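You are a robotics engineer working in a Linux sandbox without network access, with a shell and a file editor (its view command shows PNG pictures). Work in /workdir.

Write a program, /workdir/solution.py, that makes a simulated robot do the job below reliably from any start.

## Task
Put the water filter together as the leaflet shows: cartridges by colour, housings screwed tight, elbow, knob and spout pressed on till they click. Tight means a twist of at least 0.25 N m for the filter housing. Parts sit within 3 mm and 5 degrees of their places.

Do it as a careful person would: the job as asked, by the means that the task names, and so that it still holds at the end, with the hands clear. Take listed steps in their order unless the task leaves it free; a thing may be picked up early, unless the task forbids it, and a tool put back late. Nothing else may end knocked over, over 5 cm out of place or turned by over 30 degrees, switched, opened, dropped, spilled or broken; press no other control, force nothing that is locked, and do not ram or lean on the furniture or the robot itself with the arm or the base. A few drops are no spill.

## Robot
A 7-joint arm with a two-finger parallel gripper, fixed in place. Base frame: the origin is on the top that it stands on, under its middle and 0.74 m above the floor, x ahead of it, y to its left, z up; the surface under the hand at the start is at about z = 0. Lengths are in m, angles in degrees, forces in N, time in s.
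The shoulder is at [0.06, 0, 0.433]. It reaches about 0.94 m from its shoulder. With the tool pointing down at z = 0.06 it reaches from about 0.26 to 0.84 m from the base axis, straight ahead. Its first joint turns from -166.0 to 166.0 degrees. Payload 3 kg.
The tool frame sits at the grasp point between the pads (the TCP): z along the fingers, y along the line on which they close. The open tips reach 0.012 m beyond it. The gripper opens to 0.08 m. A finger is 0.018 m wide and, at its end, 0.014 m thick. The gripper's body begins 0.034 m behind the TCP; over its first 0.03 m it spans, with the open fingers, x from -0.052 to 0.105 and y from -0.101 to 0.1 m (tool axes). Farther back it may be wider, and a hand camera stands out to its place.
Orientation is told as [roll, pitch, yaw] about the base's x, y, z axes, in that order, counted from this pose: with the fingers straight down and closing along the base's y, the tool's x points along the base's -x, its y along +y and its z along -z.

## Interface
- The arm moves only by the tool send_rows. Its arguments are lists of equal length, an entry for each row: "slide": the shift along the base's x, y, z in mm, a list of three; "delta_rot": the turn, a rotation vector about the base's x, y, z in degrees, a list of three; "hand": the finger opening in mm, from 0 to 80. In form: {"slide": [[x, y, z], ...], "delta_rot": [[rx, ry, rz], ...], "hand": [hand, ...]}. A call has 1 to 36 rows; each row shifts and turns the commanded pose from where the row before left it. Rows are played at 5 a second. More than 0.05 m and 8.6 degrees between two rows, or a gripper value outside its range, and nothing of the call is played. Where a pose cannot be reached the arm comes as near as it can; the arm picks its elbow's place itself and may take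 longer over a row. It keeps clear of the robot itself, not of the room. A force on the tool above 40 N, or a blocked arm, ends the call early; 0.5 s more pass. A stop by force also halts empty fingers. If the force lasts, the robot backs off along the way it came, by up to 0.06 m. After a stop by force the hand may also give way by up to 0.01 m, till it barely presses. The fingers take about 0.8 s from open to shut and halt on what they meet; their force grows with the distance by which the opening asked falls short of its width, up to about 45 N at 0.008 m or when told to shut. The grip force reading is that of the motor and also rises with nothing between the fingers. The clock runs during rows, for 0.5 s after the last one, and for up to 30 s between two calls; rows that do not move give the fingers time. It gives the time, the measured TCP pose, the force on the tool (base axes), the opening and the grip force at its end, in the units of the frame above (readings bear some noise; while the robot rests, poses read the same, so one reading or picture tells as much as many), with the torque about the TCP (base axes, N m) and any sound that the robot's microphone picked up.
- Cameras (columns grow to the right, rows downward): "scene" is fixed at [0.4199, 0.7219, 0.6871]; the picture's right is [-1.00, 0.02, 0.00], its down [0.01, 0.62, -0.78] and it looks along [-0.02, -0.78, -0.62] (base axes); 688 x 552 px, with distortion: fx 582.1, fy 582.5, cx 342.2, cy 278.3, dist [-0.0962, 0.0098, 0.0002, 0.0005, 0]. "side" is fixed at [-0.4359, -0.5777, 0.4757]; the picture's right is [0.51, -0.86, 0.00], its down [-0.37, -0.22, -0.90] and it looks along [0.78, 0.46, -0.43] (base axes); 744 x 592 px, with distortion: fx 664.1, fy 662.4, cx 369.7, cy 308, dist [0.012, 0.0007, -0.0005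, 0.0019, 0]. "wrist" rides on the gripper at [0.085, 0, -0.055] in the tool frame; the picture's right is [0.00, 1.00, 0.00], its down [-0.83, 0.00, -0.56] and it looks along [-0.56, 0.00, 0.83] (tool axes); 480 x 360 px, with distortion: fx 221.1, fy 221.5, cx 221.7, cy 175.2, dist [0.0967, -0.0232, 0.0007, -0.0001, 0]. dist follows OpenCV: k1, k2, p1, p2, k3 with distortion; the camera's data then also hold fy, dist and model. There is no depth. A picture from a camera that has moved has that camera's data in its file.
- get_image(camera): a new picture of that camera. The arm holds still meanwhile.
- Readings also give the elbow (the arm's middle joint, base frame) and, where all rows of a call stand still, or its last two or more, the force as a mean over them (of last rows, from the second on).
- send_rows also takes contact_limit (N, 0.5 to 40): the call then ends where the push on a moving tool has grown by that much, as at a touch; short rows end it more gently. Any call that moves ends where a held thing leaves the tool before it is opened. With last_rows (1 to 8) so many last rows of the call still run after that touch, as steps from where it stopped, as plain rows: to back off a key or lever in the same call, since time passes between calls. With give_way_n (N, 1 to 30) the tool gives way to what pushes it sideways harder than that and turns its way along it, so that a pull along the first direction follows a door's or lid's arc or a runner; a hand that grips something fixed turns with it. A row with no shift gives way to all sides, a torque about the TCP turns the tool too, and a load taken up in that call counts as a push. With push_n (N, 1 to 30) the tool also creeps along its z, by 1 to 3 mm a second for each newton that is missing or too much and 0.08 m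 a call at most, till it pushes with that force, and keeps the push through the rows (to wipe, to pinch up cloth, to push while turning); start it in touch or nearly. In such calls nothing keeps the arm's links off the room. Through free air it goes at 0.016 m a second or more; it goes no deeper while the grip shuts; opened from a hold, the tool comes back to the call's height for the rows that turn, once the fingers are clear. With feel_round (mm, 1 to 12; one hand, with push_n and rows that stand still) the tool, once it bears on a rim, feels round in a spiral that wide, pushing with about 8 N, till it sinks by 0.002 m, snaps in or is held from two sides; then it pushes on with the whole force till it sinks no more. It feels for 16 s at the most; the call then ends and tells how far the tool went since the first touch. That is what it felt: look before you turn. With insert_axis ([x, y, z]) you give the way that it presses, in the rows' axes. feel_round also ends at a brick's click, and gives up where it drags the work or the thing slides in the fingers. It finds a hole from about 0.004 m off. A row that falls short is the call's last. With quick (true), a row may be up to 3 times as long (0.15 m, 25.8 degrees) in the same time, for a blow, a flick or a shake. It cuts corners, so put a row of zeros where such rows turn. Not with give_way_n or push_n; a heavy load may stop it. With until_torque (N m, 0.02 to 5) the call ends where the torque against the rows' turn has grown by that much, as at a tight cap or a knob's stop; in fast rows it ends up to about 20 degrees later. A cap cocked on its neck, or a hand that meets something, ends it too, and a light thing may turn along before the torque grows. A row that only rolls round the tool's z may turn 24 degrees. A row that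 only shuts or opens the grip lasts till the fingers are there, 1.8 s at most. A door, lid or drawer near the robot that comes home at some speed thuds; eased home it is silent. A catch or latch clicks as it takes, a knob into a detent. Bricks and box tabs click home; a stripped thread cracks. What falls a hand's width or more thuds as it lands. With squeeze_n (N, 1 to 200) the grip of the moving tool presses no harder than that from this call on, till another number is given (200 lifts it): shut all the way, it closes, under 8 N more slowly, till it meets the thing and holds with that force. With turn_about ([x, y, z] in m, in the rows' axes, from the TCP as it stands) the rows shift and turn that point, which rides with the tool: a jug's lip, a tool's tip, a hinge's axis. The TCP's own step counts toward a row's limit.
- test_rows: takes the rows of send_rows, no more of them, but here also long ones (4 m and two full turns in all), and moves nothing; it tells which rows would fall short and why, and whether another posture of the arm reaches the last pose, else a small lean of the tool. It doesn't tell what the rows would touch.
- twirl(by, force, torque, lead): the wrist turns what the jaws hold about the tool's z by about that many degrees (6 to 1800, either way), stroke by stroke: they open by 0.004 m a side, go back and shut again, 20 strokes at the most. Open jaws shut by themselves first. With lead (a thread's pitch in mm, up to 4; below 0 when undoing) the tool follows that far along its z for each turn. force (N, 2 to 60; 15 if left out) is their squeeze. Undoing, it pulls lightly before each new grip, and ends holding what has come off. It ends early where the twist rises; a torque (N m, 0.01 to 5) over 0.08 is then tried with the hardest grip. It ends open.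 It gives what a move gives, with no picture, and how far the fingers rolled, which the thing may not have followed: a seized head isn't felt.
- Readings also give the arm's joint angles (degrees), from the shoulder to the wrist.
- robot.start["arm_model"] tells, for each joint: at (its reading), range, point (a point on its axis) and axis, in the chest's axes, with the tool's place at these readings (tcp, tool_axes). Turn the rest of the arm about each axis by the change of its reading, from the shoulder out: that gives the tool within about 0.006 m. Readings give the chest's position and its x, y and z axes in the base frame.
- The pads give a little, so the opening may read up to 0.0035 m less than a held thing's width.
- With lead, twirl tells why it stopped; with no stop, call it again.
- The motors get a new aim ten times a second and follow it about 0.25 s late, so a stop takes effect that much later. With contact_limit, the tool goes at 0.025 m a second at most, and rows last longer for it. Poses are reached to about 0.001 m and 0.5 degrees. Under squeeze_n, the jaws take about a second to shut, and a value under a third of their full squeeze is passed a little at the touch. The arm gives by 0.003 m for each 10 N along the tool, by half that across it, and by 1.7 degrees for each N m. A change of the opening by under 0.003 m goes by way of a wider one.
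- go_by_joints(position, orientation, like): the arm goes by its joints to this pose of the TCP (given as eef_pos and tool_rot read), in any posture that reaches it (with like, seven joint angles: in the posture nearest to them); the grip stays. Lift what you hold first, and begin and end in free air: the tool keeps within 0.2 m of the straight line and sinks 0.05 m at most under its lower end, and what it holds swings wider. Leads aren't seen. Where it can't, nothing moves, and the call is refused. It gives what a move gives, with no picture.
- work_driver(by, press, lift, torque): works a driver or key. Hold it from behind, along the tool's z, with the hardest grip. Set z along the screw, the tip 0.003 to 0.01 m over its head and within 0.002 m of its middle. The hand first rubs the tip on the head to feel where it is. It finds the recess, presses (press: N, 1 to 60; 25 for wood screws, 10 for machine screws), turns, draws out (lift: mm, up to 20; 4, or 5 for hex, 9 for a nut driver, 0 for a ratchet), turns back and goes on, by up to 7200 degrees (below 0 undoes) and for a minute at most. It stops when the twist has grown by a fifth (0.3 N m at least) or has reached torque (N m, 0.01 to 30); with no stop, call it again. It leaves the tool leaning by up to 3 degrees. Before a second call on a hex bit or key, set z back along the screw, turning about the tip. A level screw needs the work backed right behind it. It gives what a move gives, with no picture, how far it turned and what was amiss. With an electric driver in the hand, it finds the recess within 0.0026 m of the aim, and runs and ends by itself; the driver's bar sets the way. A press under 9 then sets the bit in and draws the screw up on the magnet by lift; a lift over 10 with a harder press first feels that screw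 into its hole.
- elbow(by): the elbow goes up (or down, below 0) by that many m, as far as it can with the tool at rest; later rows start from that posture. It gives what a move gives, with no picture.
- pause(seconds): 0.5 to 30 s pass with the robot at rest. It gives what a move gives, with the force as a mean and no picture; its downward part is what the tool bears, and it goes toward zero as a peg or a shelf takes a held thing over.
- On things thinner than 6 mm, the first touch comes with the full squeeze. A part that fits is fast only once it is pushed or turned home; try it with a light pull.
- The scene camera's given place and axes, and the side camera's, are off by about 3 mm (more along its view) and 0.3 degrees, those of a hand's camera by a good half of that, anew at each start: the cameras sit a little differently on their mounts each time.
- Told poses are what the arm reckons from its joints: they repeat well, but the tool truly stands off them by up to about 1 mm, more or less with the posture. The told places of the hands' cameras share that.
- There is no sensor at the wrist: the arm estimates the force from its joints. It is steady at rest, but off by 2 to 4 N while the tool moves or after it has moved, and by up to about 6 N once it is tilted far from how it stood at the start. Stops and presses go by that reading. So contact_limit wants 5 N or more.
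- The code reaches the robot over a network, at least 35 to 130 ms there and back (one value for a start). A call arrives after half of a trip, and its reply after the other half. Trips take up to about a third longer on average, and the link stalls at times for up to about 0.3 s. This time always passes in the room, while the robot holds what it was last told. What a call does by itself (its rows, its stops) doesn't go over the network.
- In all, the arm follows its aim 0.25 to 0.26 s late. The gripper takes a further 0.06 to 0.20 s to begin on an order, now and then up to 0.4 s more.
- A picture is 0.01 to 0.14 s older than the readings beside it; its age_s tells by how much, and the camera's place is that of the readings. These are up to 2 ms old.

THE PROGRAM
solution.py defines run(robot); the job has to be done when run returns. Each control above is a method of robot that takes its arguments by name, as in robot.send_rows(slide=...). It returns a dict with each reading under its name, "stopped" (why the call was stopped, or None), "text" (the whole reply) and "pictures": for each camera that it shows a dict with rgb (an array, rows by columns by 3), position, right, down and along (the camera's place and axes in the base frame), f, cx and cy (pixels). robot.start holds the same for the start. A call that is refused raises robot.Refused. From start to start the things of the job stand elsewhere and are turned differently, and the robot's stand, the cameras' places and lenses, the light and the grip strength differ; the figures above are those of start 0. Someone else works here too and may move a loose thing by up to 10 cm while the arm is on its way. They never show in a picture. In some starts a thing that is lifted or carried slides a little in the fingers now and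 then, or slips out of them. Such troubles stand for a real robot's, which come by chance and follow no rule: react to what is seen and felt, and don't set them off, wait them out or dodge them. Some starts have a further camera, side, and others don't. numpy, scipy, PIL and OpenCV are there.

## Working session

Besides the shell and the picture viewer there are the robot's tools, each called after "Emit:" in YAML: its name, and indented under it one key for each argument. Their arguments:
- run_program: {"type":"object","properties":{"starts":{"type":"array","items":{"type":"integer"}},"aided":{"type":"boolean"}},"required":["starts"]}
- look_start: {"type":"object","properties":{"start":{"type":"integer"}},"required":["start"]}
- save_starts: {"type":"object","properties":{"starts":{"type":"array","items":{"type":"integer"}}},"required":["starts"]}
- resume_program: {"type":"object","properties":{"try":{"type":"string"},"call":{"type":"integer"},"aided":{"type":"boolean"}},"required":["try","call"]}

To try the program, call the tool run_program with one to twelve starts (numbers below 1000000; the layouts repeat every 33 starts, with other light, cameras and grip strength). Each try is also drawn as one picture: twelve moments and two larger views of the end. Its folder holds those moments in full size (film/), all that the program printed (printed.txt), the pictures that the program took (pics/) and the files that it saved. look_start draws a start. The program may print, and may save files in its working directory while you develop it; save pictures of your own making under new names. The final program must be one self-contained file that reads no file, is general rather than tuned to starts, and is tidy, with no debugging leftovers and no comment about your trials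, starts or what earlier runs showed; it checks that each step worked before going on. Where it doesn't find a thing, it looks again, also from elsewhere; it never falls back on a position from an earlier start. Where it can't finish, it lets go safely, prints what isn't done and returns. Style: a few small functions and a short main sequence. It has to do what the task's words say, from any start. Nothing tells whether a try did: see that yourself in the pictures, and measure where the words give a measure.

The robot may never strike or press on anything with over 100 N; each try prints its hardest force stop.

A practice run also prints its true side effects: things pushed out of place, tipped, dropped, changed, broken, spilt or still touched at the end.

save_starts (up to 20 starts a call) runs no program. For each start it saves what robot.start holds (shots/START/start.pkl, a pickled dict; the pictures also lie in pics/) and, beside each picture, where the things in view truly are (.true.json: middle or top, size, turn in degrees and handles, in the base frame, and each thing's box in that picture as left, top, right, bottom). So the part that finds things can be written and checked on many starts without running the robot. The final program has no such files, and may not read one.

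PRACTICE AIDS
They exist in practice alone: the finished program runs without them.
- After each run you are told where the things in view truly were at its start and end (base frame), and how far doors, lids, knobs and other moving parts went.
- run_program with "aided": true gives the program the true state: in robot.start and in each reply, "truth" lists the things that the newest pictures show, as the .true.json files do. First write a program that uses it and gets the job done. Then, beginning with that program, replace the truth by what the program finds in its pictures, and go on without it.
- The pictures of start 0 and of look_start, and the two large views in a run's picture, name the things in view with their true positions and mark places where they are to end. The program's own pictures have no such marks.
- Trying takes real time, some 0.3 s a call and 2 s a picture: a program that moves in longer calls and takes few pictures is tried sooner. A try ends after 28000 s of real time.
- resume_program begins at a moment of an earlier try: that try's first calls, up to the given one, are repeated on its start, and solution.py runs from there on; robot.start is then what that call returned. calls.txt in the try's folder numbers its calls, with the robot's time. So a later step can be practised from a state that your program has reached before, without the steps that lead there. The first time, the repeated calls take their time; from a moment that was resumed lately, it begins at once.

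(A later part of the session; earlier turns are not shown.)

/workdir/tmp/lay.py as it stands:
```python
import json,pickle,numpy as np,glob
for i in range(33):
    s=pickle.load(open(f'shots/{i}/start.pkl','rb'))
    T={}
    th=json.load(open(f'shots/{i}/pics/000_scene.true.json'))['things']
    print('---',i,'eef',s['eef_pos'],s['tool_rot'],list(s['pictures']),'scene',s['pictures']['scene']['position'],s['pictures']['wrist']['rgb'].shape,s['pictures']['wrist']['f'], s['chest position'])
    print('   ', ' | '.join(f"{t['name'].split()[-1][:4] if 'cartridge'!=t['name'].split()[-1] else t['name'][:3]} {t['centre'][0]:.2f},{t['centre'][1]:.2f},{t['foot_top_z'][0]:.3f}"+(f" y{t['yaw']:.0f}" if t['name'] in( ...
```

```bash
cd /workdir; cat src/h_survey.py; cat dev/vd.py; cat dev/ed.py
```

```text
# --------------------------------------------------------------- surveying

EVERYWHERE = SHOULDER * FLAT, 960


def sweep(cell):
    """Views from high above all round the robot: first straight down, then outward on the way back."""
    bearings = np.linspace(-120, 104, 17)[::1 if cell.arm.joints[0] < 0 else -1]
    views = []
    for bearing, tilt in [*product(bearings[::2], [30]), *product(bearings[-2::-2], [2])]:
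        tool = shift((60, 0, 370)) @ turn(Z, bearing) @ shift((380, 0, 0)) @ turn(Y, 180 + tilt)
        views.append(cell.view_from(postures(tool[None, None])[1][0, 0]))
    return views


def sure_of(thing, least, name):
    if not thing or thing.likeness < least:
        raise Trouble(f"the {name} was not found")
    return thing


def find_base(views, others):
    bosses = sites(ring_cue(22.7), views, EVERYWHERE, 47.2, 5, others)
    sockets = sites(ring_cue(12), views, EVERYWHERE, 53.3, 4, others)
    found = [turned_about(BASE, bosses, [(0, 14, 0)], views), turned_about(BASE, sockets, [(150, 20, 0), (-150, 12, 0)], views)]
    return sure_of(best_of(filter(None, found)), .25, "base")


def map_room(cell, views):
    """Finds the leaflet, the mat and the wall, which stay where they are."""
    leaflet = sure_of(find_leaflet(views), .2, "leaflet")
    others = [*cell.room, leaflet]
    seals = sites(ring_cue(28.5), views, EVERYWHERE, 18, 6, others)
    mat = sure_of(turned_about(MAT, seals, [(0, y, 0) for y in (-90, 0, 90)], views), .3, "mat")
    cell.room += [leaflet, sure_of(find_wall(views, mat, others), .2, "wall")]
    cell.mat = mat


def calibrate(cell, views):
    """Finds how the camera really sits on the hand, from the base as seen from all round."""
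    views = views + cell.inspect(apply(cell.base.pose, [(x, 0, 55) for x in (-110, -110, 0, 0, 120, 120)]))
    for _ in range(2):
        cell.base.pose = refine(BASE.shape, cell.base.pose, views, (3, 3, .3, 0, 0, 1), others=cell.room, mount_spread=(2, 2, 2, .2, .2, .2))
    cell.mat.pose = refine(MAT.shape, cell.mat.pose, views, (2, 2, 0, 0, 0, .5), others=cell.room)
    return views


def refit_base(cell, views, moved=False):
    others = cell.things(cell.base) + cell.in_hand()
    pose = climb(BASE, cell.base.pose[None], views, (4, 4, 0, 0, 0, 2), others).pose if moved else cell.base.pose
    pose = refine(BASE.shape, pose, views, (1.5, 1.5, 0, 0, 0, .4), others=others)
    if sum(view.outline(BASE.shape, pose, others)[3].sum() for view in views) < 80:
        return
    if match(BASE.shape, pose[None], views, others)[0] < .15:
        cell.surveyed = False
        raise Trouble("the base is not where it was")
    cell.base.pose = pose


def is_likely(thing):
    """Glass and chrome show fewer clear edges than the other parts."""
    return thing.likeness > (.25 if thing.kind is SPOUT or thing.kind is HOUSING and place_of(thing.pose)[2] > 25 else .35)


def is_apart(cell, thing):
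    """Whether the thing has its place to itself. Upright on the base, parts of different kinds go into one another."""
    nests = place_of(thing.pose)[2] > 25 and (lean(thing.pose) < 30 or lean(thing.pose) > 150)
    others = [other for other in cell.things(cell.mat) if not nests or other in cell.loose or other.kind is thing.kind]
    return gaps(thing.pose, thing.shape.balls * (1, 1, 1, 0), others, -100).min() > .5


def scrutinise(cell, thing):
    """What two close looks show at the thing's place, and those looks."""
    views = cell.inspect([thing.middle] * 2)
    kind, others = thing.kind, cell.things(thing)
    if cell.is_on_base(thing):
        refit_base(cell, views)
        poses = raised(thing.pose, np.arange(-kind.drop - 4, 20, .5))[:, None] @ turn(Z, [0] if kind.round else span(12, 2))
        if kind is SEAL:
            leans = twist([(0, 0, 0, *circle(angle, spin)) for angle, spin in [(0, 0), *product((10, 15, 20), SPINS[::2])]])
            poses = shift(place_of(poses[::2])) @ leans
        return settle(kind, poses.reshape(-1, 4, 4), views, others), views
    if kind is SPOUT:
        return best_of([Thing(kind, thing.pose), *find_spout(views, cell.mat, others)]), views
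    site, rolled = shift(place_of(thing.pose, kind.patch[1] * Z) * FLAT), 8 * (lean(thing.pose) > 10)
    found = [settle(kind, site @ rests(kind, [tumble], kind.patch[1] * Z, rolled), views, others)
             for kind in ((STOPPER, KNOB) if kind.colour == BLUE else [kind]) for tumble in (UPRIGHT, *kind.tumbles)]
    return max(found, key=lambda thing: thing.likeness - .05 * (lean(thing.pose) > 5)), views


def find_parts(cell, views, region, earlier, fallen):
    """Adds the missing parts to the loose ones, after a close look at all that are doubtful or alike."""
    for kind in filter(cell.misses, PARTS):
        home = (cell.base.middle * FLAT, 560) if kind.tall else (cell.mat.middle * FLAT, 440)
        regions = [region or home] + [(place_of(cell.base.pose, 32 * Z), 184)] * (fallen and cell.fence is not None)
        guesses = (find_spout(views, cell.mat, cell.things()) if kind is SPOUT
                   else [thing for area in regions for thing in sightings(kind, views, area, cell.things(), fallen)])
        guesses += [Thing(kind, thing.pose, .45) for thing in earlier if thing.kind is kind]
        for thing in sorted(guesses, key=lambda thing: -thing.likeness):
            if cell.misses(kind) and thing.likeness > .25 and is_apart(cell, thing):
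                if thing.likeness < (.5 if kind.tall else .6) or kind.colour == BLUE or fallen:
                    thing = scrutinise(cell, thing)[0]
                if is_likely(thing) and cell.misses(thing.kind) and is_apart(cell, thing):
                    cell.loose.append(thing)


def search(cell, offset):
    """Closer views all over the table."""
    spots = [SHOULDER * FLAT + circle(radius, bearing + offset) for radius, step in ((250, 60), (650, 30)) for bearing in span(120, step)]
    return [cell.look_at(spot, 300) for spot in spots if gaps(shift(spot + 20 * Z), POINT, cell.room)[0] > 10]


def survey(cell):
    """Finds the base and every part that is not yet on it."""
    first = not cell.mat
    views = sweep(cell)
    earlier, cell.loose = dict.fromkeys(filter(None, [*cell.loose, cell.focus])), []
    cell.base = find_base(views, cell.room)
    if first:
        map_room(cell, views)
        views = calibrate(cell, views)
    else:
        cell.mat = climb(MAT, cell.mat.pose[None], facing(views, cell.mat.middle), (8, 8, 0, 0, 0, 3), cell.room)
    find_parts(cell, views, None, earlier, not first)
    for offset in (0, 15):
        if any(map(cell.misses, PARTS)):
            views += search(cell, offset)
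            find_parts(cell, views, EVERYWHERE, earlier, True)
    if cell.fence is None:
        places = [apply(cell.base.pose, grid((-175, 175), (-58, 58), [0])), apply(cell.mat.pose, MAT.shape.edges[0])]
        cell.fence = ConvexHull(np.vstack(places + [thing.middle for thing in cell.loose])[:, :2]).equations
    cell.focus, cell.surveyed = None, True


def find_again(cell, thing):
    """Looks round the place where a part was last known to be."""
    cell.loose = [other for other in cell.loose if other is not thing]
    place = thing.middle * FLAT
    find_parts(cell, cell.inspect([place] * 3, 300), (place, 200), [thing], True)
import sys,glob,pickle,json,re,os
def source(): return ''.join(open(f).read() for f in sorted(glob.glob('/workdir/src/?_*.py')))
open('/workdir/dev/sol.py','w').write(source())
from sol import *
import sol
from lib import tile,save,truth
np.set_printoptions(precision=2,suppress=True,linewidth=170)
def old(run,pat,mount=None,opening=80):
    mount=np.eye(4) if mount is None else mount; V=[]
    for f in sorted(glob.glob(f'/workdir/runs/{run}/v_*.pkl')):
        if re.search(pat,f.split('/')[-1]):
            d=pickle.load(open(f,'rb')); T=shift(d['p']*1000); T[:3,:3]=d['Rt']
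            v=View(d,T,opening,mount); v.raw=d['rgb']; v.truth=d.get('truth'); V.append(v)
    return V
def draw(v,items,P,half,size=300,gain=1.3,others=()):
    P=np.array(P,float); e=place_of(v.pose); a=unit(P-e); D=length(P-e)
    u=unit(-v.pose[:3,0]+a*(a@v.pose[:3,0])); w=np.cross(a,u); g=(np.arange(size)+.5)/size*2*half-half
    px=v.project(P+g[None,:,None]*u+g[:,None,None]*w).astype(np.float32)
    im=cv2.convertScaleAbs(cv2.remap(getattr(v,'raw',v.rgb),px,None,cv2.INTER_CUBIC),alpha=gain); im[sample(v.open,px)<.5,1]//=2
    for k,(shape,pose) in enumerate(items):
        l,_,_,sh=v.outline(shape,pose,others); q=apply(pose,l[sh])-e; q=q*(D/(q@a))[:,None]
        for x,y in zip(q@u,q@w):
            x,y=int((x+half)/half/2*size),int((y+half)/half/2*size)
            if 0<=x<size-1 and 0<=y<size-1: im[y:y+2,x:x+2]=[(255,0,0),(0,255,0)][k%2]
    return im
def show(ims,cols): save('/workdir/tmp/a.png',tile(ims,cols))
def P6(T): return np.r_[T[:3,3],Rotation.from_matrix(T[:3,:3]).as_rotvec(degrees=True)]
def dims(make,p0,cases,reaches=(3,2,2,1.5,1.5,1.5),sig=2):
    """cases: (pose, views, spread); fits the shape's numbers"""
    names=list(p0); x0=np.array([p0[k] for k in names],float); x=x0.copy(); poses=[c[0] for c in cases]
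    for reach in reaches:
        S=make(**dict(zip(names,x))); SS=[]
        for i in range(len(x)):
            for h in(.01,-.01):
                s=make(**dict(zip(names,x+h*np.eye(len(x))[i])))
                if len(s.edges[0])==len(S.edges[0]): SS.append((s,h)); break
        J=[];r=[];w=[]; n=len(x)+6*len(cases)
        for c,(p,V,spread) in enumerate(cases):
            ax=shift(place_of(poses[c],S.middle))
            for v in V:
                l,px,nr,sh=v.outline(S,poses[c])
                if not sh.any(): continue
                o,cl=nearest_edges(v,px[sh],nr[sh],reach); j=np.zeros((len(px),n))
                for i,(s,h) in enumerate(SS): j[:,i]=((v.project(apply(poses[c],s.outline(apply(inverse(poses[c]),[place_of(v.pose)]))[0]))-px)*nr).sum(1)/h*sig
                for i in range(6): j[:,len(x)+6*c+i]=((v.project(apply(ax@twist(np.eye(6)[i]*.01*spread[i])@inverse(ax)@poses[c],l))-px)*nr).sum(1)/.01
                J.append(j[sh]);r.append(o);w.append(cl)
        J=np.vstack(J);r=np.concatenate(r);w=np.concatenate(w); st=np.zeros(n)
        for sc in(reach/2,reach/3,reach/4):
            W=J.T*(w/(1+((r-J@st)/sc)**2)); st=np.linalg.solve(W@J+np.eye(n),W@r-np.r_[(x-x0)/sig,np.zeros(n-len(x))])
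        x+=st[:len(x)]*sig
        for c,(p,V,spread) in enumerate(cases):
            ax=shift(place_of(poses[c],S.middle)); poses[c]=ax@twist(st[len(x)+6*c:][:6]*spread)@inverse(ax)@poses[c]
    print({k:round(float(a),1) for k,a in zip(names,x)},'res',np.median(np.abs(r[w>.3])).round(2),len(r))
    return dict(zip(names,x)),poses
def views(run,a=1,b=999,mount=None):
    V=[]; fs=sorted(glob.glob(f'/workdir/runs/{run}/w_*.pkl'))
    if mount is None: mount=pickle.load(open(fs[-1],'rb'))['mount']
    for f in fs:
        n=int(f[-7:-4])
        if a<=n<=b:
            d=pickle.load(open(f,'rb')); v=View(d,d['tool'],d['width'],mount); v.raw=d['rgb']; v.truth=d.get('truth'); v.n=n; v.width=d['width']; V.append(v)
    return V
KINDS={k.name:k for k in (*PARTS,BASE,MAT,LEAFLET,WALL,STAND,COLUMN)}
def state(run,name='survey_*'):
    d=pickle.load(open(sorted(glob.glob(f'/workdir/runs/{run}/{name}.pkl'),key=lambda s:(len(s),s))[0],'rb')); T=lambda t:t and Thing(KINDS[t[0]],t[1],t[2])
    c=Cell.__new__(Cell); c.balked=[]; c.tried=[]; c.upset=set(); c.focus=None
    for k in('room','loose','fitted'): setattr(c,k,[T(t) for t in d[k]])
    for k in('base','mat','held'): setattr(c,k,T(d[k]))
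    c.arm=type('A',(),dict(joints=d['joints'],mount=d['mount'],width=80,tool=forearm_and_tool(d['joints'])[1]))(); c.d=d
    return c
def crops(V,P,half,n=4,size=220,items=(),gain=1.3): 
    return [draw(v,items,P,half,size,gain) for v in facing(V,np.array(P,float),count=n)]
def sub(f,*pairs):
    import glob
    f=glob.glob('/workdir/src/'+f+'_*.py')[0] if len(f)==1 else f
    s=open(f).read()
    for a,b in zip(pairs[::2],pairs[1::2]):
        assert a in s,(f,a); s=s.replace(a,b)
    open(f,'w').write(s)
def between(f,a,b,new):
    import glob
    f=glob.glob('/workdir/src/'+f+'_*.py')[0]; s=open(f).read(); i=s.index(a); j=s.index(b,i+1) if b else len(s)
    open(f,'w').write(s[:i]+new+s[j:])
```

```bash
cd /workdir; grep -A2 "^SCREEN" src_backup_0445/b_parts.py; echo; for s in 104 108 111 119 120 147 148 151 152 153 154 155; do echo -n "$s: "; grep -a -B3 ">> pick  <screen" runs/028_start$s/log.txt | grep -a "send 0.0 0.0 0.0" | sed 's/.*| p [^ ]* [^ ]* \([^ ]*\) r \([^ ]*\) \([^ ]*\).* w \([0-9.]*\).*/z\1 t\3 w\4/' | tr '\n' ';'; echo; done; echo; grep -a "TROUBLE\|>> \(pick\|set_\|repos\|scrut\|find_again\|plan_grip\|back_off\|fit\)" runs/028_start147/log.txt | grep -av "cell=S" | awk '/knob/||f{f=1;print}' | cut -c1-190 | head -90
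```

```text
SCREEN = Kind("screen", Shape([post(10.7, 16.6, 19.5), post(6.2, 19.5, 28.3), disc(2.9, 28.3), disc(4, .4)], tubes=[post(6, 1.6, 16.6)]),
              YELLOW, (4, 21), None, [(0, 71), (0, 114)], grips(12, (0, 0, 20), above=True) + grips(20.8, (0, 0, 18), None, ALL_ROUND, handicap=30, back=7), depth=16)
ELBOW = Kind("elbow", Shape([post(16, 0, 33), disc(14.2, 35.6), disc(12.4, -.1), (7.1, (29.8, 0, 28.2), (34, 0, 28.2))],

104: z35.4 t-30 w11.4;z71.9 t-30 w12.0;z72.4 t-30 w11.7;z72.0 t-30 w11.7;
108: z34.3 t25 w11.8;z72.3 t-25 w11.8;z72.4 t-25 w11.6;z72.5 t-25 w11.8;
111: z34.8 t-20 w11.6;z72.2 t-20 w11.6;z72.0 t-20 w11.6;
119: z34.4 t-25 w11.7;z72.5 t-35 w11.7;z72.7 t-35 w11.7;z73.0 t-35 w11.7;
120: z33.7 t15 w11.7;z72.5 t-40 w11.6;z72.7 t-40 w11.7;
147: z42.5 t-35 w12.0;z72.2 t-30 w12.0;z72.9 t-30 w12.0;z72.8 t-30 w12.0;
148: z26.9 t21 w12.0;z73.1 t-30 w12.0;z72.6 t-35 w12.0;z73.6 t-35 w11.8;
151: z43.2 t-25 w12.0;z72.2 t-25 w12.2;z72.7 t-24 w12.0;z72.7 t-25 w12.0;
152: z35.0 t-25 w11.8;z72.5 t-35 w11.7;z72.3 t-35 w11.9;z72.8 t-35 w11.8;
153: z34.0 t-10 w11.7;z71.9 t-40 w11.7;z72.3 t-40 w11.7;z72.6 t-40 w11.4;
154: z34.7 t-30 w11.8;z72.7 t-30 w11.8;z72.8 t-30 w11.8;z72.9 t-30 w11.5;
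155: z33.9 t15 w11.7;z72.8 t25 w11.5;z72.7 t24 w11.5;z73.2 t25 w11.4;

 139.5 >> scrutinise  <knob 106.1 -417.0 0.1 lean 0.0 yaw -2.0 L0.81> -> <knob 106.2 -417.3 0.1 lean 0.0 yaw -6.9 L0.76>  (2s)
 160.2 >> plan_grip  <base 362.6 -8.5 0.1 lean 0.0 yaw -241.9 L0.66>   -> -0.5 14.0 48.4 lean 10.0 yaw -180.0 45.60 1.5 11.0 -1.2 164.7 45.5 12.8 17.0 (0s)
 172.7 >> pick  <base 362.7 -8.3 0.1 lean 0.1 yaw -242.0 L0.66> -0.5 14.0 48.4 lean 10.0 yaw -180.0 45.60 1.5 11.0 -1.2 164.7 45.5 12.8 17.0  ->  (1s)
 207.3 >> scrutinise  <screen 125.9 -269.1 7.6 lean 0.0 yaw -10.2 L0.72> -> <screen 126.4 -269.2 7.6 lean 0.0 yaw -0.1 L0.72>  (9s)
 207.3 >> plan_grip  <screen 126.4 -269.2 7.6 lean 0.0 yaw -0.1 L0.72>  -> -1.1 -1.3 35.4 lean 35.0 yaw 50.0 12 -113.1 22.4 19.1 150.3 20.6 39.2 -163.0 (3s)
 221.1 >> pick  <screen 126.3 -269.1 7.3 lean 0.1 yaw -0.1 L0.72> -1.1 -1.3 35.4 lean 35.0 yaw 50.0 12 -113.1 22.4 19.1 150.3 20.6 39.2 -163.0  ->  (1s)
 238.9 >> set_in  -150.0 12.0 37.5 lean 0.0 yaw 0.0 -> <screen 386.3 -172.3 37.3 lean 0.2 yaw 50.6 L0.00> (1s)
 245.8 >> scrutinise  <screen 386.3 -172.3 37.3 lean 0.2 yaw 50.6 L0.00> -> <screen 386.1 -171.6 36.8 lean 0.2 yaw 47.4 L0.62>  (2s)
 245.8 >> plan_grip  <screen 386.1 -171.6 36.8 lean 0.2 yaw 47.4 L0.00>  -> -0.0 -1.5 35.3 lean 30.0 yaw 90.0 12 -29.8 24.5 -1.4 131.6 7.8 53.8 -175.0 (2s)
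 261.3 >> pick  <screen 386.0 -171.8 37.1 lean 0.2 yaw 47.4 L0.00> -0.0 -1.5 35.3 lean 30.0 yaw 90.0 12 -29.8 24.5 -1.4 131.6 7.8 53.8 -175.0  ->  (1s)
 278.4 >> set_in  -150.0 12.0 37.5 lean 0.0 yaw 0.0 -> <screen 385.6 -172.0 37.5 lean 0.3 yaw 41.0 L0.00> (1s)
 285.8 >> scrutinise  <screen 385.6 -172.0 37.5 lean 0.3 yaw 41.0 L0.00> -> <screen 385.9 -172.0 36.5 lean 0.3 yaw 42.9 L0.62>  (2s)
 285.8 >> plan_grip  <screen 385.9 -172.0 36.5 lean 0.3 yaw 42.9 L0.00>  -> -0.0 -1.5 35.3 lean 30.0 yaw 90.0 12 -41.4 24.3 8.7 132.6 4.4 52.4 -169.0 (3s)
 301.6 >> pick  <screen 385.7 -172.2 37.0 lean 0.3 yaw 42.9 L0.00> -0.0 -1.5 35.3 lean 30.0 yaw 90.0 12 -41.4 24.3 8.7 132.6 4.4 52.4 -169.0  ->  (1s)
 312.5 >> set_in  -150.0 12.0 37.5 lean 0.0 yaw 0.0 -> <screen 386.1 -172.2 37.5 lean 0.2 yaw 41.0 L0.00> (1s)
 320.1 >> scrutinise  <screen 386.1 -172.2 37.5 lean 0.2 yaw 41.0 L0.00> -> <screen 385.8 -172.2 36.5 lean 0.2 yaw 37.6 L0.63>  (3s)
 320.1 >> plan_grip  <screen 385.8 -172.2 36.5 lean 0.2 yaw 37.6 L0.00>  -> 0.3 -1.5 35.3 lean 30.0 yaw -260.0 12 -29.8 24.3 -1.4 132.0 7.7 53.3 -175.0 (3s)
 335.8 >> pick  <screen 385.7 -172.2 36.9 lean 0.3 yaw 37.6 L0.00> 0.3 -1.5 35.3 lean 30.0 yaw -260.0 12 -29.8 24.3 -1.4 132.0 7.7 53.3 -175.0  ->  (1s)
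 347.4 >> set_in  -150.0 12.0 37.5 lean 0.0 yaw 0.0 -> <screen 386.2 -172.5 37.9 lean 0.2 yaw 30.9 L0.00> (1s)
 354.8 >> scrutinise  <screen 386.2 -172.5 37.9 lean 0.2 yaw 30.9 L0.00> -> <screen 386.0 -172.0 36.9 lean 0.2 yaw 30.2 L0.64>  (2s)
 354.8 >> fit  screen -150.0 12.0 37.5 lean 0.0 yaw 0.0 ->  (2s)
 365.3 >> scrutinise  <elbow 7.3 -323.2 0.1 lean 0.0 yaw -239.2 L0.80> -> <elbow 7.2 -323.6 0.1 lean 0.0 yaw -240.7 L0.63>  (4s)
 365.3 >> plan_grip  <elbow 7.2 -323.6 0.1 lean 0.0 yaw -240.7 L0.80>  -> 9.0 1.5 29.6 lean 30.0 yaw -90.0 49.30 -124.2 24.8 11.5 145.2 22.3 36.8 -163.0 (5s)
 383.0 >> pick  <elbow 7.3 -323.5 -0.1 lean 0.1 yaw -240.7 L0.80> 9.0 1.5 29.6 lean 30.0 yaw -90.0 49.30 -124.2 24.8 11.5 145.2 22.3 36.8 -163.0  ->  (1s)
 404.2 >> set_in  -150.0 12.0 45.0 lean 0.0 yaw 90.0 -> <elbow 385.0 -172.3 45.9 lean 0.2 yaw -188.8 L0.00> (1s)
 411.1 >> fit  elbow -150.0 12.0 45.0 lean 0.0 yaw 90.0 ->  (13s)
 419.8 >> scrutinise  <knob 106.2 -417.3 0.1 lean 0.0 yaw -6.9 L0.76> -> <knob 106.5 -417.6 0.1 lean 0.0 yaw 4.8 L0.74>  (4s)
 419.8 >> plan_grip  <knob 106.5 -417.6 0.1 lean 0.0 yaw 4.8 L0.76>  ->  (4s)
 419.8 >> plan_grip  <knob 106.5 -417.6 0.1 lean 0.0 yaw 4.8 L0.76>  -> -1.0 -0.8 19.1 lean 25.0 yaw -140.0 27 -108.2 32.6 15.3 131.5 13.5 36.7 29.0 (2s)
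 438.7 >> pick  <knob 106.7 -417.5 -0.1 lean 0.0 yaw 4.8 L0.76> -1.0 -0.8 19.1 lean 25.0 yaw -140.0 27 -108.2 32.6 15.3 131.5 13.5 36.7 29.0  ->  (1s)
 449.0 >> set_down   -> <knob 100.1 -440.1 -0.2 lean 0.1 yaw 40.2 L0.00> (1s)
 449.0 >> reposition  <knob 106.7 -417.5 -0.1 lean 0.0 yaw 4.8 L0.76>  -> <knob 100.1 -440.1 -0.2 lean 0.1 yaw 40.2 L0.00> (3s)
 458.2 >> scrutinise  <knob 100.1 -440.1 -0.2 lean 0.1 yaw 40.2 L0.00> -> <knob 99.2 -437.1 0.1 lean 0.0 yaw -9.7 L0.73>  (3s)
 458.2 >> plan_grip  <knob 99.2 -437.1 0.1 lean 0.0 yaw -9.7 L0.00>  ->  (3s)
 458.2 >> plan_grip  <knob 99.2 -437.1 0.1 lean 0.0 yaw -9.7 L0.00>  -> -0.4 -1.0 18.7 lean 20.0 yaw -110.0 27 -100.7 32.6 10.5 128.8 6.4 36.9 23.0 (1s)
 476.7 >> pick  <knob 99.4 -437.0 -0.1 lean 0.0 yaw -9.6 L0.00> -0.4 -1.0 18.7 lean 20.0 yaw -110.0 27 -100.7 32.6 10.5 128.8 6.4 36.9 23.0  ->  (1s)
 486.7 >> set_down   -> <knob 99.8 -440.2 0.7 lean 0.3 yaw -20.1 L0.00> (1s)
 486.7 >> reposition  <knob 99.4 -437.0 -0.1 lean 0.0 yaw -9.6 L0.00>  -> <knob 99.8 -440.2 0.7 lean 0.3 yaw -20.1 L0.00> (3s)
 495.3 >> scrutinise  <knob 99.8 -440.2 0.7 lean 0.3 yaw -20.1 L0.00> -> <knob 98.5 -440.6 0.1 lean 0.0 yaw -3.6 L0.72>  (3s)
 495.3 >> plan_grip  <knob 98.5 -440.6 0.1 lean 0.0 yaw -3.6 L0.00>  ->  (3s)
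 495.3 >> plan_grip  <knob 98.5 -440.6 0.1 lean 0.0 yaw -3.6 L0.00>  -> -0.7 -0.8 18.7 lean 20.0 yaw -130.0 27 -102.1 32.0 10.6 130.6 13.5 33.8 29.0 (1s)
 514.2 >> pick  <knob 98.6 -440.7 -0.1 lean 0.0 yaw -3.5 L0.00> -0.7 -0.8 18.7 lean 20.0 yaw -130.0 27 -102.1 32.0 10.6 130.6 13.5 33.8 29.0  ->  (1s)
 524.3 >> set_down   -> <knob 100.3 -439.5 0.1 lean 0.2 yaw -0.2 L0.00> (1s)
 524.3 >> reposition  <knob 98.6 -440.7 -0.1 lean 0.0 yaw -3.5 L0.00>  -> <knob 100.3 -439.5 0.1 lean 0.2 yaw -0.2 L0.00> (3s)
 533.0 >> scrutinise  <knob 100.3 -439.5 0.1 lean 0.2 yaw -0.2 L0.00> -> <knob 100.2 -438.2 0.1 lean 0.0 yaw -0.4 L0.72>  (2s)
 533.0 >> plan_grip  <knob 100.2 -438.2 0.1 lean 0.0 yaw -0.4 L0.00>  ->  (3s)
 533.0 >> plan_grip  <knob 100.2 -438.2 0.1 lean 0.0 yaw -0.4 L0.00>  -> -0.5 -0.9 18.7 lean 20.0 yaw -120.0 27 -99.9 32.6 9.9 128.6 7.4 36.8 23.0 (1s)
 550.5 >> pick  <knob 100.4 -438.4 -0.0 lean 0.0 yaw -0.4 L0.00> -0.5 -0.9 18.7 lean 20.0 yaw -120.0 27 -99.9 32.6 9.9 128.6 7.4 36.8 23.0  ->  (1s)
 560.4 >> set_down   -> <knob 99.5 -440.8 1.0 lean 0.3 yaw -9.9 L0.00> (1s)
 560.4 >> reposition  <knob 100.4 -438.4 -0.0 lean 0.0 yaw -0.4 L0.00>  -> <knob 99.5 -440.8 1.0 lean 0.3 yaw -9.9 L0.00> (3s)
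 569.1 >> scrutinise  <knob 99.5 -440.8 1.0 lean 0.3 yaw -9.9 L0.00> -> <knob 99.8 -438.4 0.1 lean 0.0 yaw -3.3 L0.72>  (3s)
 569.1 >> plan_grip  <knob 99.8 -438.4 0.1 lean 0.0 yaw -3.3 L0.00>  ->  (3s)
 569.1 >> plan_grip  <knob 99.8 -438.4 0.1 lean 0.0 yaw -3.3 L0.00>  -> -0.8 -0.7 18.7 lean 20.0 yaw -140.0 27 -106.3 31.4 13.9 133.3 16.0 30.2 35.0 (1s)
 589.4 >> pick  <knob 99.9 -438.6 -0.1 lean 0.0 yaw -3.3 L0.00> -0.8 -0.7 18.7 lean 20.0 yaw -140.0 27 -106.3 31.4 13.9 133.3 16.0 30.2 35.0  ->  (1s)
 599.9 >> set_down   -> <knob 100.1 -440.3 -0.0 lean 0.5 yaw 10.0 L0.00> (1s)
 599.9 >> reposition  <knob 99.9 -438.6 -0.1 lean 0.0 yaw -3.3 L0.00>  -> <knob 100.1 -440.3 -0.0 lean 0.5 yaw 10.0 L0.00> (3s)
 608.4 >> scrutinise  <knob 100.1 -440.3 -0.0 lean 0.5 yaw 10.0 L0.00> -> <knob 101.3 -437.0 0.1 lean 0.0 yaw 0.7 L0.74>  (3s)
 608.4 >> plan_grip  <knob 101.3 -437.0 0.1 lean 0.0 yaw 0.7 L0.00>  ->  (3s)
 608.4 >> plan_grip  <knob 101.3 -437.0 0.1 lean 0.0 yaw 0.7 L0.00>  -> -0.7 -0.8 18.7 lean 20.0 yaw -130.0 27 -104.2 32.3 13.0 130.6 9.0 34.3 29.0 (1s)
 626.9 >> pick  <knob 101.6 -437.1 -0.1 lean 0.0 yaw 0.7 L0.00> -0.7 -0.8 18.7 lean 20.0 yaw -130.0 27 -104.2 32.3 13.0 130.6 9.0 34.3 29.0  ->  (1s)
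 636.9 >> set_down   -> <knob 100.4 -440.1 0.4 lean 0.3 yaw -0.2 L0.00> (1s)
 636.9 >> reposition  <knob 101.6 -437.1 -0.1 lean 0.0 yaw 0.7 L0.00>  -> <knob 100.4 -440.1 0.4 lean 0.3 yaw -0.2 L0.00> (3s)
 645.5 >> scrutinise  <knob 100.4 -440.1 0.4 lean 0.3 yaw -0.2 L0.00> -> <knob 99.9 -439.0 0.1 lean 0.0 yaw 13.7 L0.73>  (2s)
 645.5 TROUBLE the knob can't be turned the right way up
 647.8 >> back_off  ->  (0s)
 662.3 >> scrutinise  <knob 100.0 -439.3 0.1 lean 0.0 yaw -2.4 L0.78> -> <knob 99.4 -439.3 0.1 lean 0.0 yaw 1.9 L0.75>  (2s)
 662.3 >> find_again  <knob 99.9 -439.0 0.1 lean 0.0 yaw 13.7 L0.00> ->  (6s)
 667.8 >> scrutinise  <knob 99.4 -439.3 0.1 lean 0.0 yaw 1.9 L0.75> -> <knob 99.7 -439.2 0.1 lean 0.0 yaw -1.3 L0.72>  (3s)
 667.8 >> plan_grip  <knob 99.7 -439.2 0.1 lean 0.0 yaw -1.3 L0.75>  ->  (3s)
 667.8 >> plan_grip  <knob 99.7 -439.2 0.1 lean 0.0 yaw -1.3 L0.75>  -> -0.8 -0.7 18.7 lean 20.0 yaw 40.0 27 -107.1 31.7 14.7 132.7 13.7 30.8 -145.0 (2s)
 684.7 >> pick  <knob 99.6 -439.3 -0.3 lean 0.0 yaw -1.3 L0.75> -0.8 -0.7 18.7 lean 20.0 yaw 40.0 27 -107.1 31.7 14.7 132.7 13.7 30.8 -145.0  ->  (1s)
 695.1 >> set_down   -> <knob 100.0 -440.7 0.6 lean 0.4 yaw 9.9 L0.00> (1s)
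 695.1 >> reposition  <knob 99.6 -439.3 -0.3 lean 0.0 yaw -1.3 L0.75>  -> <knob 100.0 -440.7 0.6 lean 0.4 yaw 9.9 L0.00> (3s)
 701.9 >> scrutinise  <knob 100.0 -440.7 0.6 lean 0.4 yaw 9.9 L0.00> -> <knob 100.3 -440.3 0.1 lean 0.0 yaw 5.6 L0.73>  (3s)
 701.9 >> plan_grip  <knob 100.3 -440.3 0.1 lean 0.0 yaw 5.6 L0.00>  ->  (3s)
 701.9 >> plan_grip  <knob 100.3 -440.3 0.1 lean 0.0 yaw 5.6 L0.00>  -> -0.8 -0.7 18.7 lean 20.0 yaw 40.0 27 -101.3 31.8 10.1 130.8 14.6 33.6 -151.0 (1s)
 719.4 >> pick  <knob 100.3 -440.4 -0.2 lean 0.0 yaw 5.7 L0.00> -0.8 -0.7 18.7 lean 20.0 yaw 40.0 27 -101.3 31.8 10.1 130.8 14.6 33.6 -151.0  ->  (1s)
 729.6 >> set_down   -> <knob 100.4 -439.9 0.9 lean 0.4 yaw 10.0 L0.00> (1s)
 729.6 >> reposition  <knob 100.3 -440.4 -0.2 lean 0.0 yaw 5.7 L0.00>  -> <knob 100.4 -439.9 0.9 lean 0.4 yaw 10.0 L0.00> (3s)
 736.1 >> scrutinise  <knob 100.4 -439.9 0.9 lean 0.4 yaw 10.0 L0.00> -> <knob 99.9 -439.2 0.1 lean 0.0 yaw -4.8 L0.72>  (2s)
 736.1 >> plan_grip  <knob 99.9 -439.2 0.1 lean 0.0 yaw -4.8 L0.00>  ->  (3s)
 736.1 >> plan_grip  <knob 99.9 -439.2 0.1 lean 0.0 yaw -4.8 L0.00>  -> -0.7 -0.8 18.7 lean 20.0 yaw 50.0 27 -101.3 31.7 10.0 131.1 15.0 33.4 -151.0 (1s)
 752.8 >> pick  <knob 100.1 -439.5 -0.3 lean 0.0 yaw -4.8 L0.00> -0.7 -0.8 18.7 lean 20.0 yaw 50.0 27 -101.3 31.7 10.0 131.1 15.0 33.4 -151.0  ->  (1s)
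 763.0 >> set_down   -> <knob 100.2 -440.2 0.8 lean 0.1 yaw -0.0 L0.00> (1s)
 763.0 >> reposition  <knob 100.1 -439.5 -0.3 lean 0.0 yaw -4.8 L0.00>  -> <knob 100.2 -440.2 0.8 lean 0.1 yaw -0.0 L0.00> (3s)
 769.7 >> scrutinise  <knob 100.2 -440.2 0.8 lean 0.1 yaw -0.0 L0.00> -> <knob 100.2 -439.1 0.1 lean 0.0 yaw -2.0 L0.74>  (2s)
 769.7 >> plan_grip  <knob 100.2 -439.1 0.1 lean 0.0 yaw -2.0 L0.00>  ->  (3s)
 769.7 >> plan_grip  <knob 100.2 -439.1 0.1 lean 0.0 yaw -2.0 L0.00>  -> -0.8 -0.7 18.7 lean 20.0 yaw 40.0 27 -106.7 31.6 14.4 132.9 14.6 30.6 -145.0 (1s)
 786.5 >> pick  <knob 100.2 -439.4 -0.2 lean 0.0 yaw -2.0 L0.00> -0.8 -0.7 18.7 lean 20.0 yaw 40.0 27 -106.7 31.6 14.4 132.9 14.6 30.6 -145.0  ->  (1s)
 796.5 >> set_down   -> <knob 99.5 -440.1 0.6 lean 0.2 yaw 10.3 L0.00> (1s)
```

```bash
cd /workdir; grep -a ">> \(better_place\|make_room\|follow_base\)\|TROUBLE" runs/02[78]_start147/log.txt | grep -av "cell=S" | cut -c1-170; grep -a "   base" runs/028_start147/log.txt | awk 'NR%8==1' | cut -c1-100 | head; grep -a "   base" runs/027_start147/log.txt | tail -2; grep -a ">> plan_grip  <knob" runs/027_start147/log.txt | cut -c1-200; cat dev/p1.py
```

```text
runs/027_start147/log.txt: 149.1 >> better_place  ->  (4s)
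runs/027_start147/log.txt: 201.2 >> follow_base  ->  (2s)
runs/027_start147/log.txt: 201.2 >> make_room  ->  (7s)
runs/027_start147/log.txt: 840.4 >> follow_base  ->  (2s)
runs/027_start147/log.txt: 985.7 >> follow_base  ->  (2s)
runs/027_start147/log.txt:1144.1 >> follow_base  ->  (2s)
runs/027_start147/log.txt:1238.2 TROUBLE the screen is not where it was
runs/027_start147/log.txt:1268.2 TROUBLE there is no way to grip the screen
runs/027_start147/log.txt:1308.8 TROUBLE there is no way to grip the screen
runs/027_start147/log.txt:1472.2 TROUBLE there is no way to grip the screen
runs/027_start147/log.txt:1512.0 TROUBLE there is no way to grip the screen
runs/027_start147/log.txt:1552.3 TROUBLE there is no way to grip the screen
runs/027_start147/log.txt:1592.3 TROUBLE there is no way to grip the screen
runs/027_start147/log.txt:1592.3 TROUBLE too many attempts have failed
runs/028_start147/log.txt: 139.5 >> better_place  ->  (3s)
runs/028_start147/log.txt: 187.6 >> follow_base  ->  (2s)
runs/028_start147/log.txt: 187.6 >> make_room  ->  (7s)
runs/028_start147/log.txt: 645.5 TROUBLE the knob can't be turned the right way up
runs/028_start147/log.txt: 868.2 TROUBLE the knob can't be turned the right way up
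runs/028_start147/log.txt:1126.7 TROUBLE the knob can't be turned the right way up
runs/028_start147/log.txt:1236.9 TROUBLE the base is not where it was
runs/028_start147/log.txt:1393.7 TROUBLE the base is not where it was
runs/028_start147/log.txt:1630.0 TROUBLE the knob does not go in
runs/028_start147/log.txt:1822.8 TROUBLE the knob does not go in
runs/028_start147/log.txt:1822.8 TROUBLE too many attempts have failed
 160.2    base 362.6 -8.5 0.1 lean 0.0 yaw -241.9
 285.8    base 421.5 -25.4 0.1 lean 0.0 yaw 81.0
 393.7    base 421.5 -25.0 0.1 lean 0.0 yaw 81.0
1514.0    base 421.6 -24.8 0.0 lean 0.0 yaw 80.8
1585.0    base 418.8 -26.9 0.0 lean 0.0 yaw 80.3
1592.3    base 418.5 -27.0 0.0 lean 0.0 yaw 80.3
from lay import *
import time,sol
def fence(c):
    places = [apply(c.base.pose, grid((-175, 175), (-58, 58), [0])), apply(c.mat.pose, MAT.shape.edges[0])]
    c.fence = ConvexHull(np.vstack(places + [thing.middle for thing in c.loose])[:, :2]).equations
def land(kind,pose):
    tips=[0]+[t for _,t in kind.tumbles]+[135]*(kind is STOPPER); tip=min(tips,key=lambda t:abs(t-lean(pose))-(8 if t==45 else 0))
    roll=[r for r,t in [(0,0),(0,135),*kind.tumbles] if t==tip][0]
    return lay_at(kind,place_of(pose,kind.shape.middle),heading(pose[:3,2]) if tip else heading(pose[:3,0]),tip,roll)
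def lay_at(kind,p,yaw,tip,roll=0):
    T=shift(p*FLAT)@turn(Z,yaw)@turn(Y,tip)@turn(Z,roll)@shift(-kind.shape.middle*Z); return raised(T,-apply(T,kind.shape.rims)[:,2].min())
def plan_all(c,only=None):
    fence(c); out=[]; t0=time.process_time()
    def pick(cell,thing,plan,views):
        if not plan: raise Trouble('NOGRIP '+thing.kind.name)
        a=180-lean(thing.pose@plan[0]); c.t=thing; c.g=plan[0]; c.w=plan[1]; c.held=thing
        if a>35: out.append('%s@%.0f'%(thing.kind.name[:3],a))
    def set_down(cell,goals):
        c.held=None; t=c.t; k=cheapest(c,goals@c.g,c.w+8,c.things(t),t.kind.depth+12,t.shape.balls,inverse(c.g))[1]
        out.append('moved %s %.0f lean %.0f'%(t.kind.name,length((t.pose-goals[k])[:3,3]),lean(goals[k]))); t.pose=land(t.kind,goals[k]); return t
    sol.pick=pick; sol.set_down=set_down; sol.locate=lambda c,t:[]
    way=better_place(c) if "TIP" not in os.environ else None
    if way is not None:
        out.append(str(P6(inverse(c.base.pose)@way[-1])[[0,1,5]].round())+' lift %.0f %.0fs'%(way[0,2,3],time.process_time()-t0))
        try:
            for t in in_the_way(c,way): reposition(c,t,[],[Thing(BASE,raised(p,-p[2,3])) for p in way])
            pick(c,c.base,plan_grip(c,c.base,way[-1:],[grip for grip in BASE.grips if gaps(grip[0], HAND_BALLS, [Thing(BASE, np.eye(4))]).min() > 2]),[]); c.held=None; out.append('base pitch %.0f'%(180-lean(c.g)))
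        except Trouble as e: out.append(str(e))
        c.base.pose=way[-1]
    out.append('r%.0f'%length(apply(c.base.pose,[(x,14,0) for x in BOSSES])[:,:2]-SHOULDER[:2]).min())
    for kind,seat in STEPS:
        T=[t for t in c.loose if t.kind is kind]
        if T:
            t=T[0] if 'K' in os.environ else choose(c,kind,seat,turnings(kind,raised(c.base.pose@seat,kind.drop)))
            if 'TIP' in os.environ and kind.name in os.environ['K']:
                tip=int(os.environ['TIP']); t.pose=lay_at(kind,t.middle,np.random.rand()*360,tip,75*(kind is ELBOW and tip==90))
            try:
                if "K" not in os.environ or kind.name in os.environ["K"]: fetch(c,t,[],turnings(kind,raised(c.base.pose@seat,kind.drop)))
            except Trouble as e: out.append(str(e))
            c.loose.remove(t); c.held=None
        if kind is SEAL and 'K' not in os.environ:
            n=sum(effort(c.base.pose@seat@shift(19*Z)@turn(Z,a+np.add.outer([0,180],span(20,20)).ravel())@DOWN,64,c.things())[0].min()>=100 for a in range(0,180,15))
            if n: out.append('cx%d'%n)
        c.fitted.append(Thing(kind,seat))
        if kind is HOUSING and 'K' not in os.environ:
            e=effort(c.base.pose@raised(seat,107)@turn(Z,SPINS)@DOWN,63,c.things())[0]
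            if (e>=100).any(): out.append('tw %.0f/%d'%(e.min(),(e>=100).sum()))
    return ' | '.join(out)+' (%.0fs)'%(time.process_time()-t0)
if __name__=='__main__':
    for a in sys.argv[1:]: print(a,plan_all(cell_of(int(a)) if a.isdigit() else state(a)),flush=True)
```

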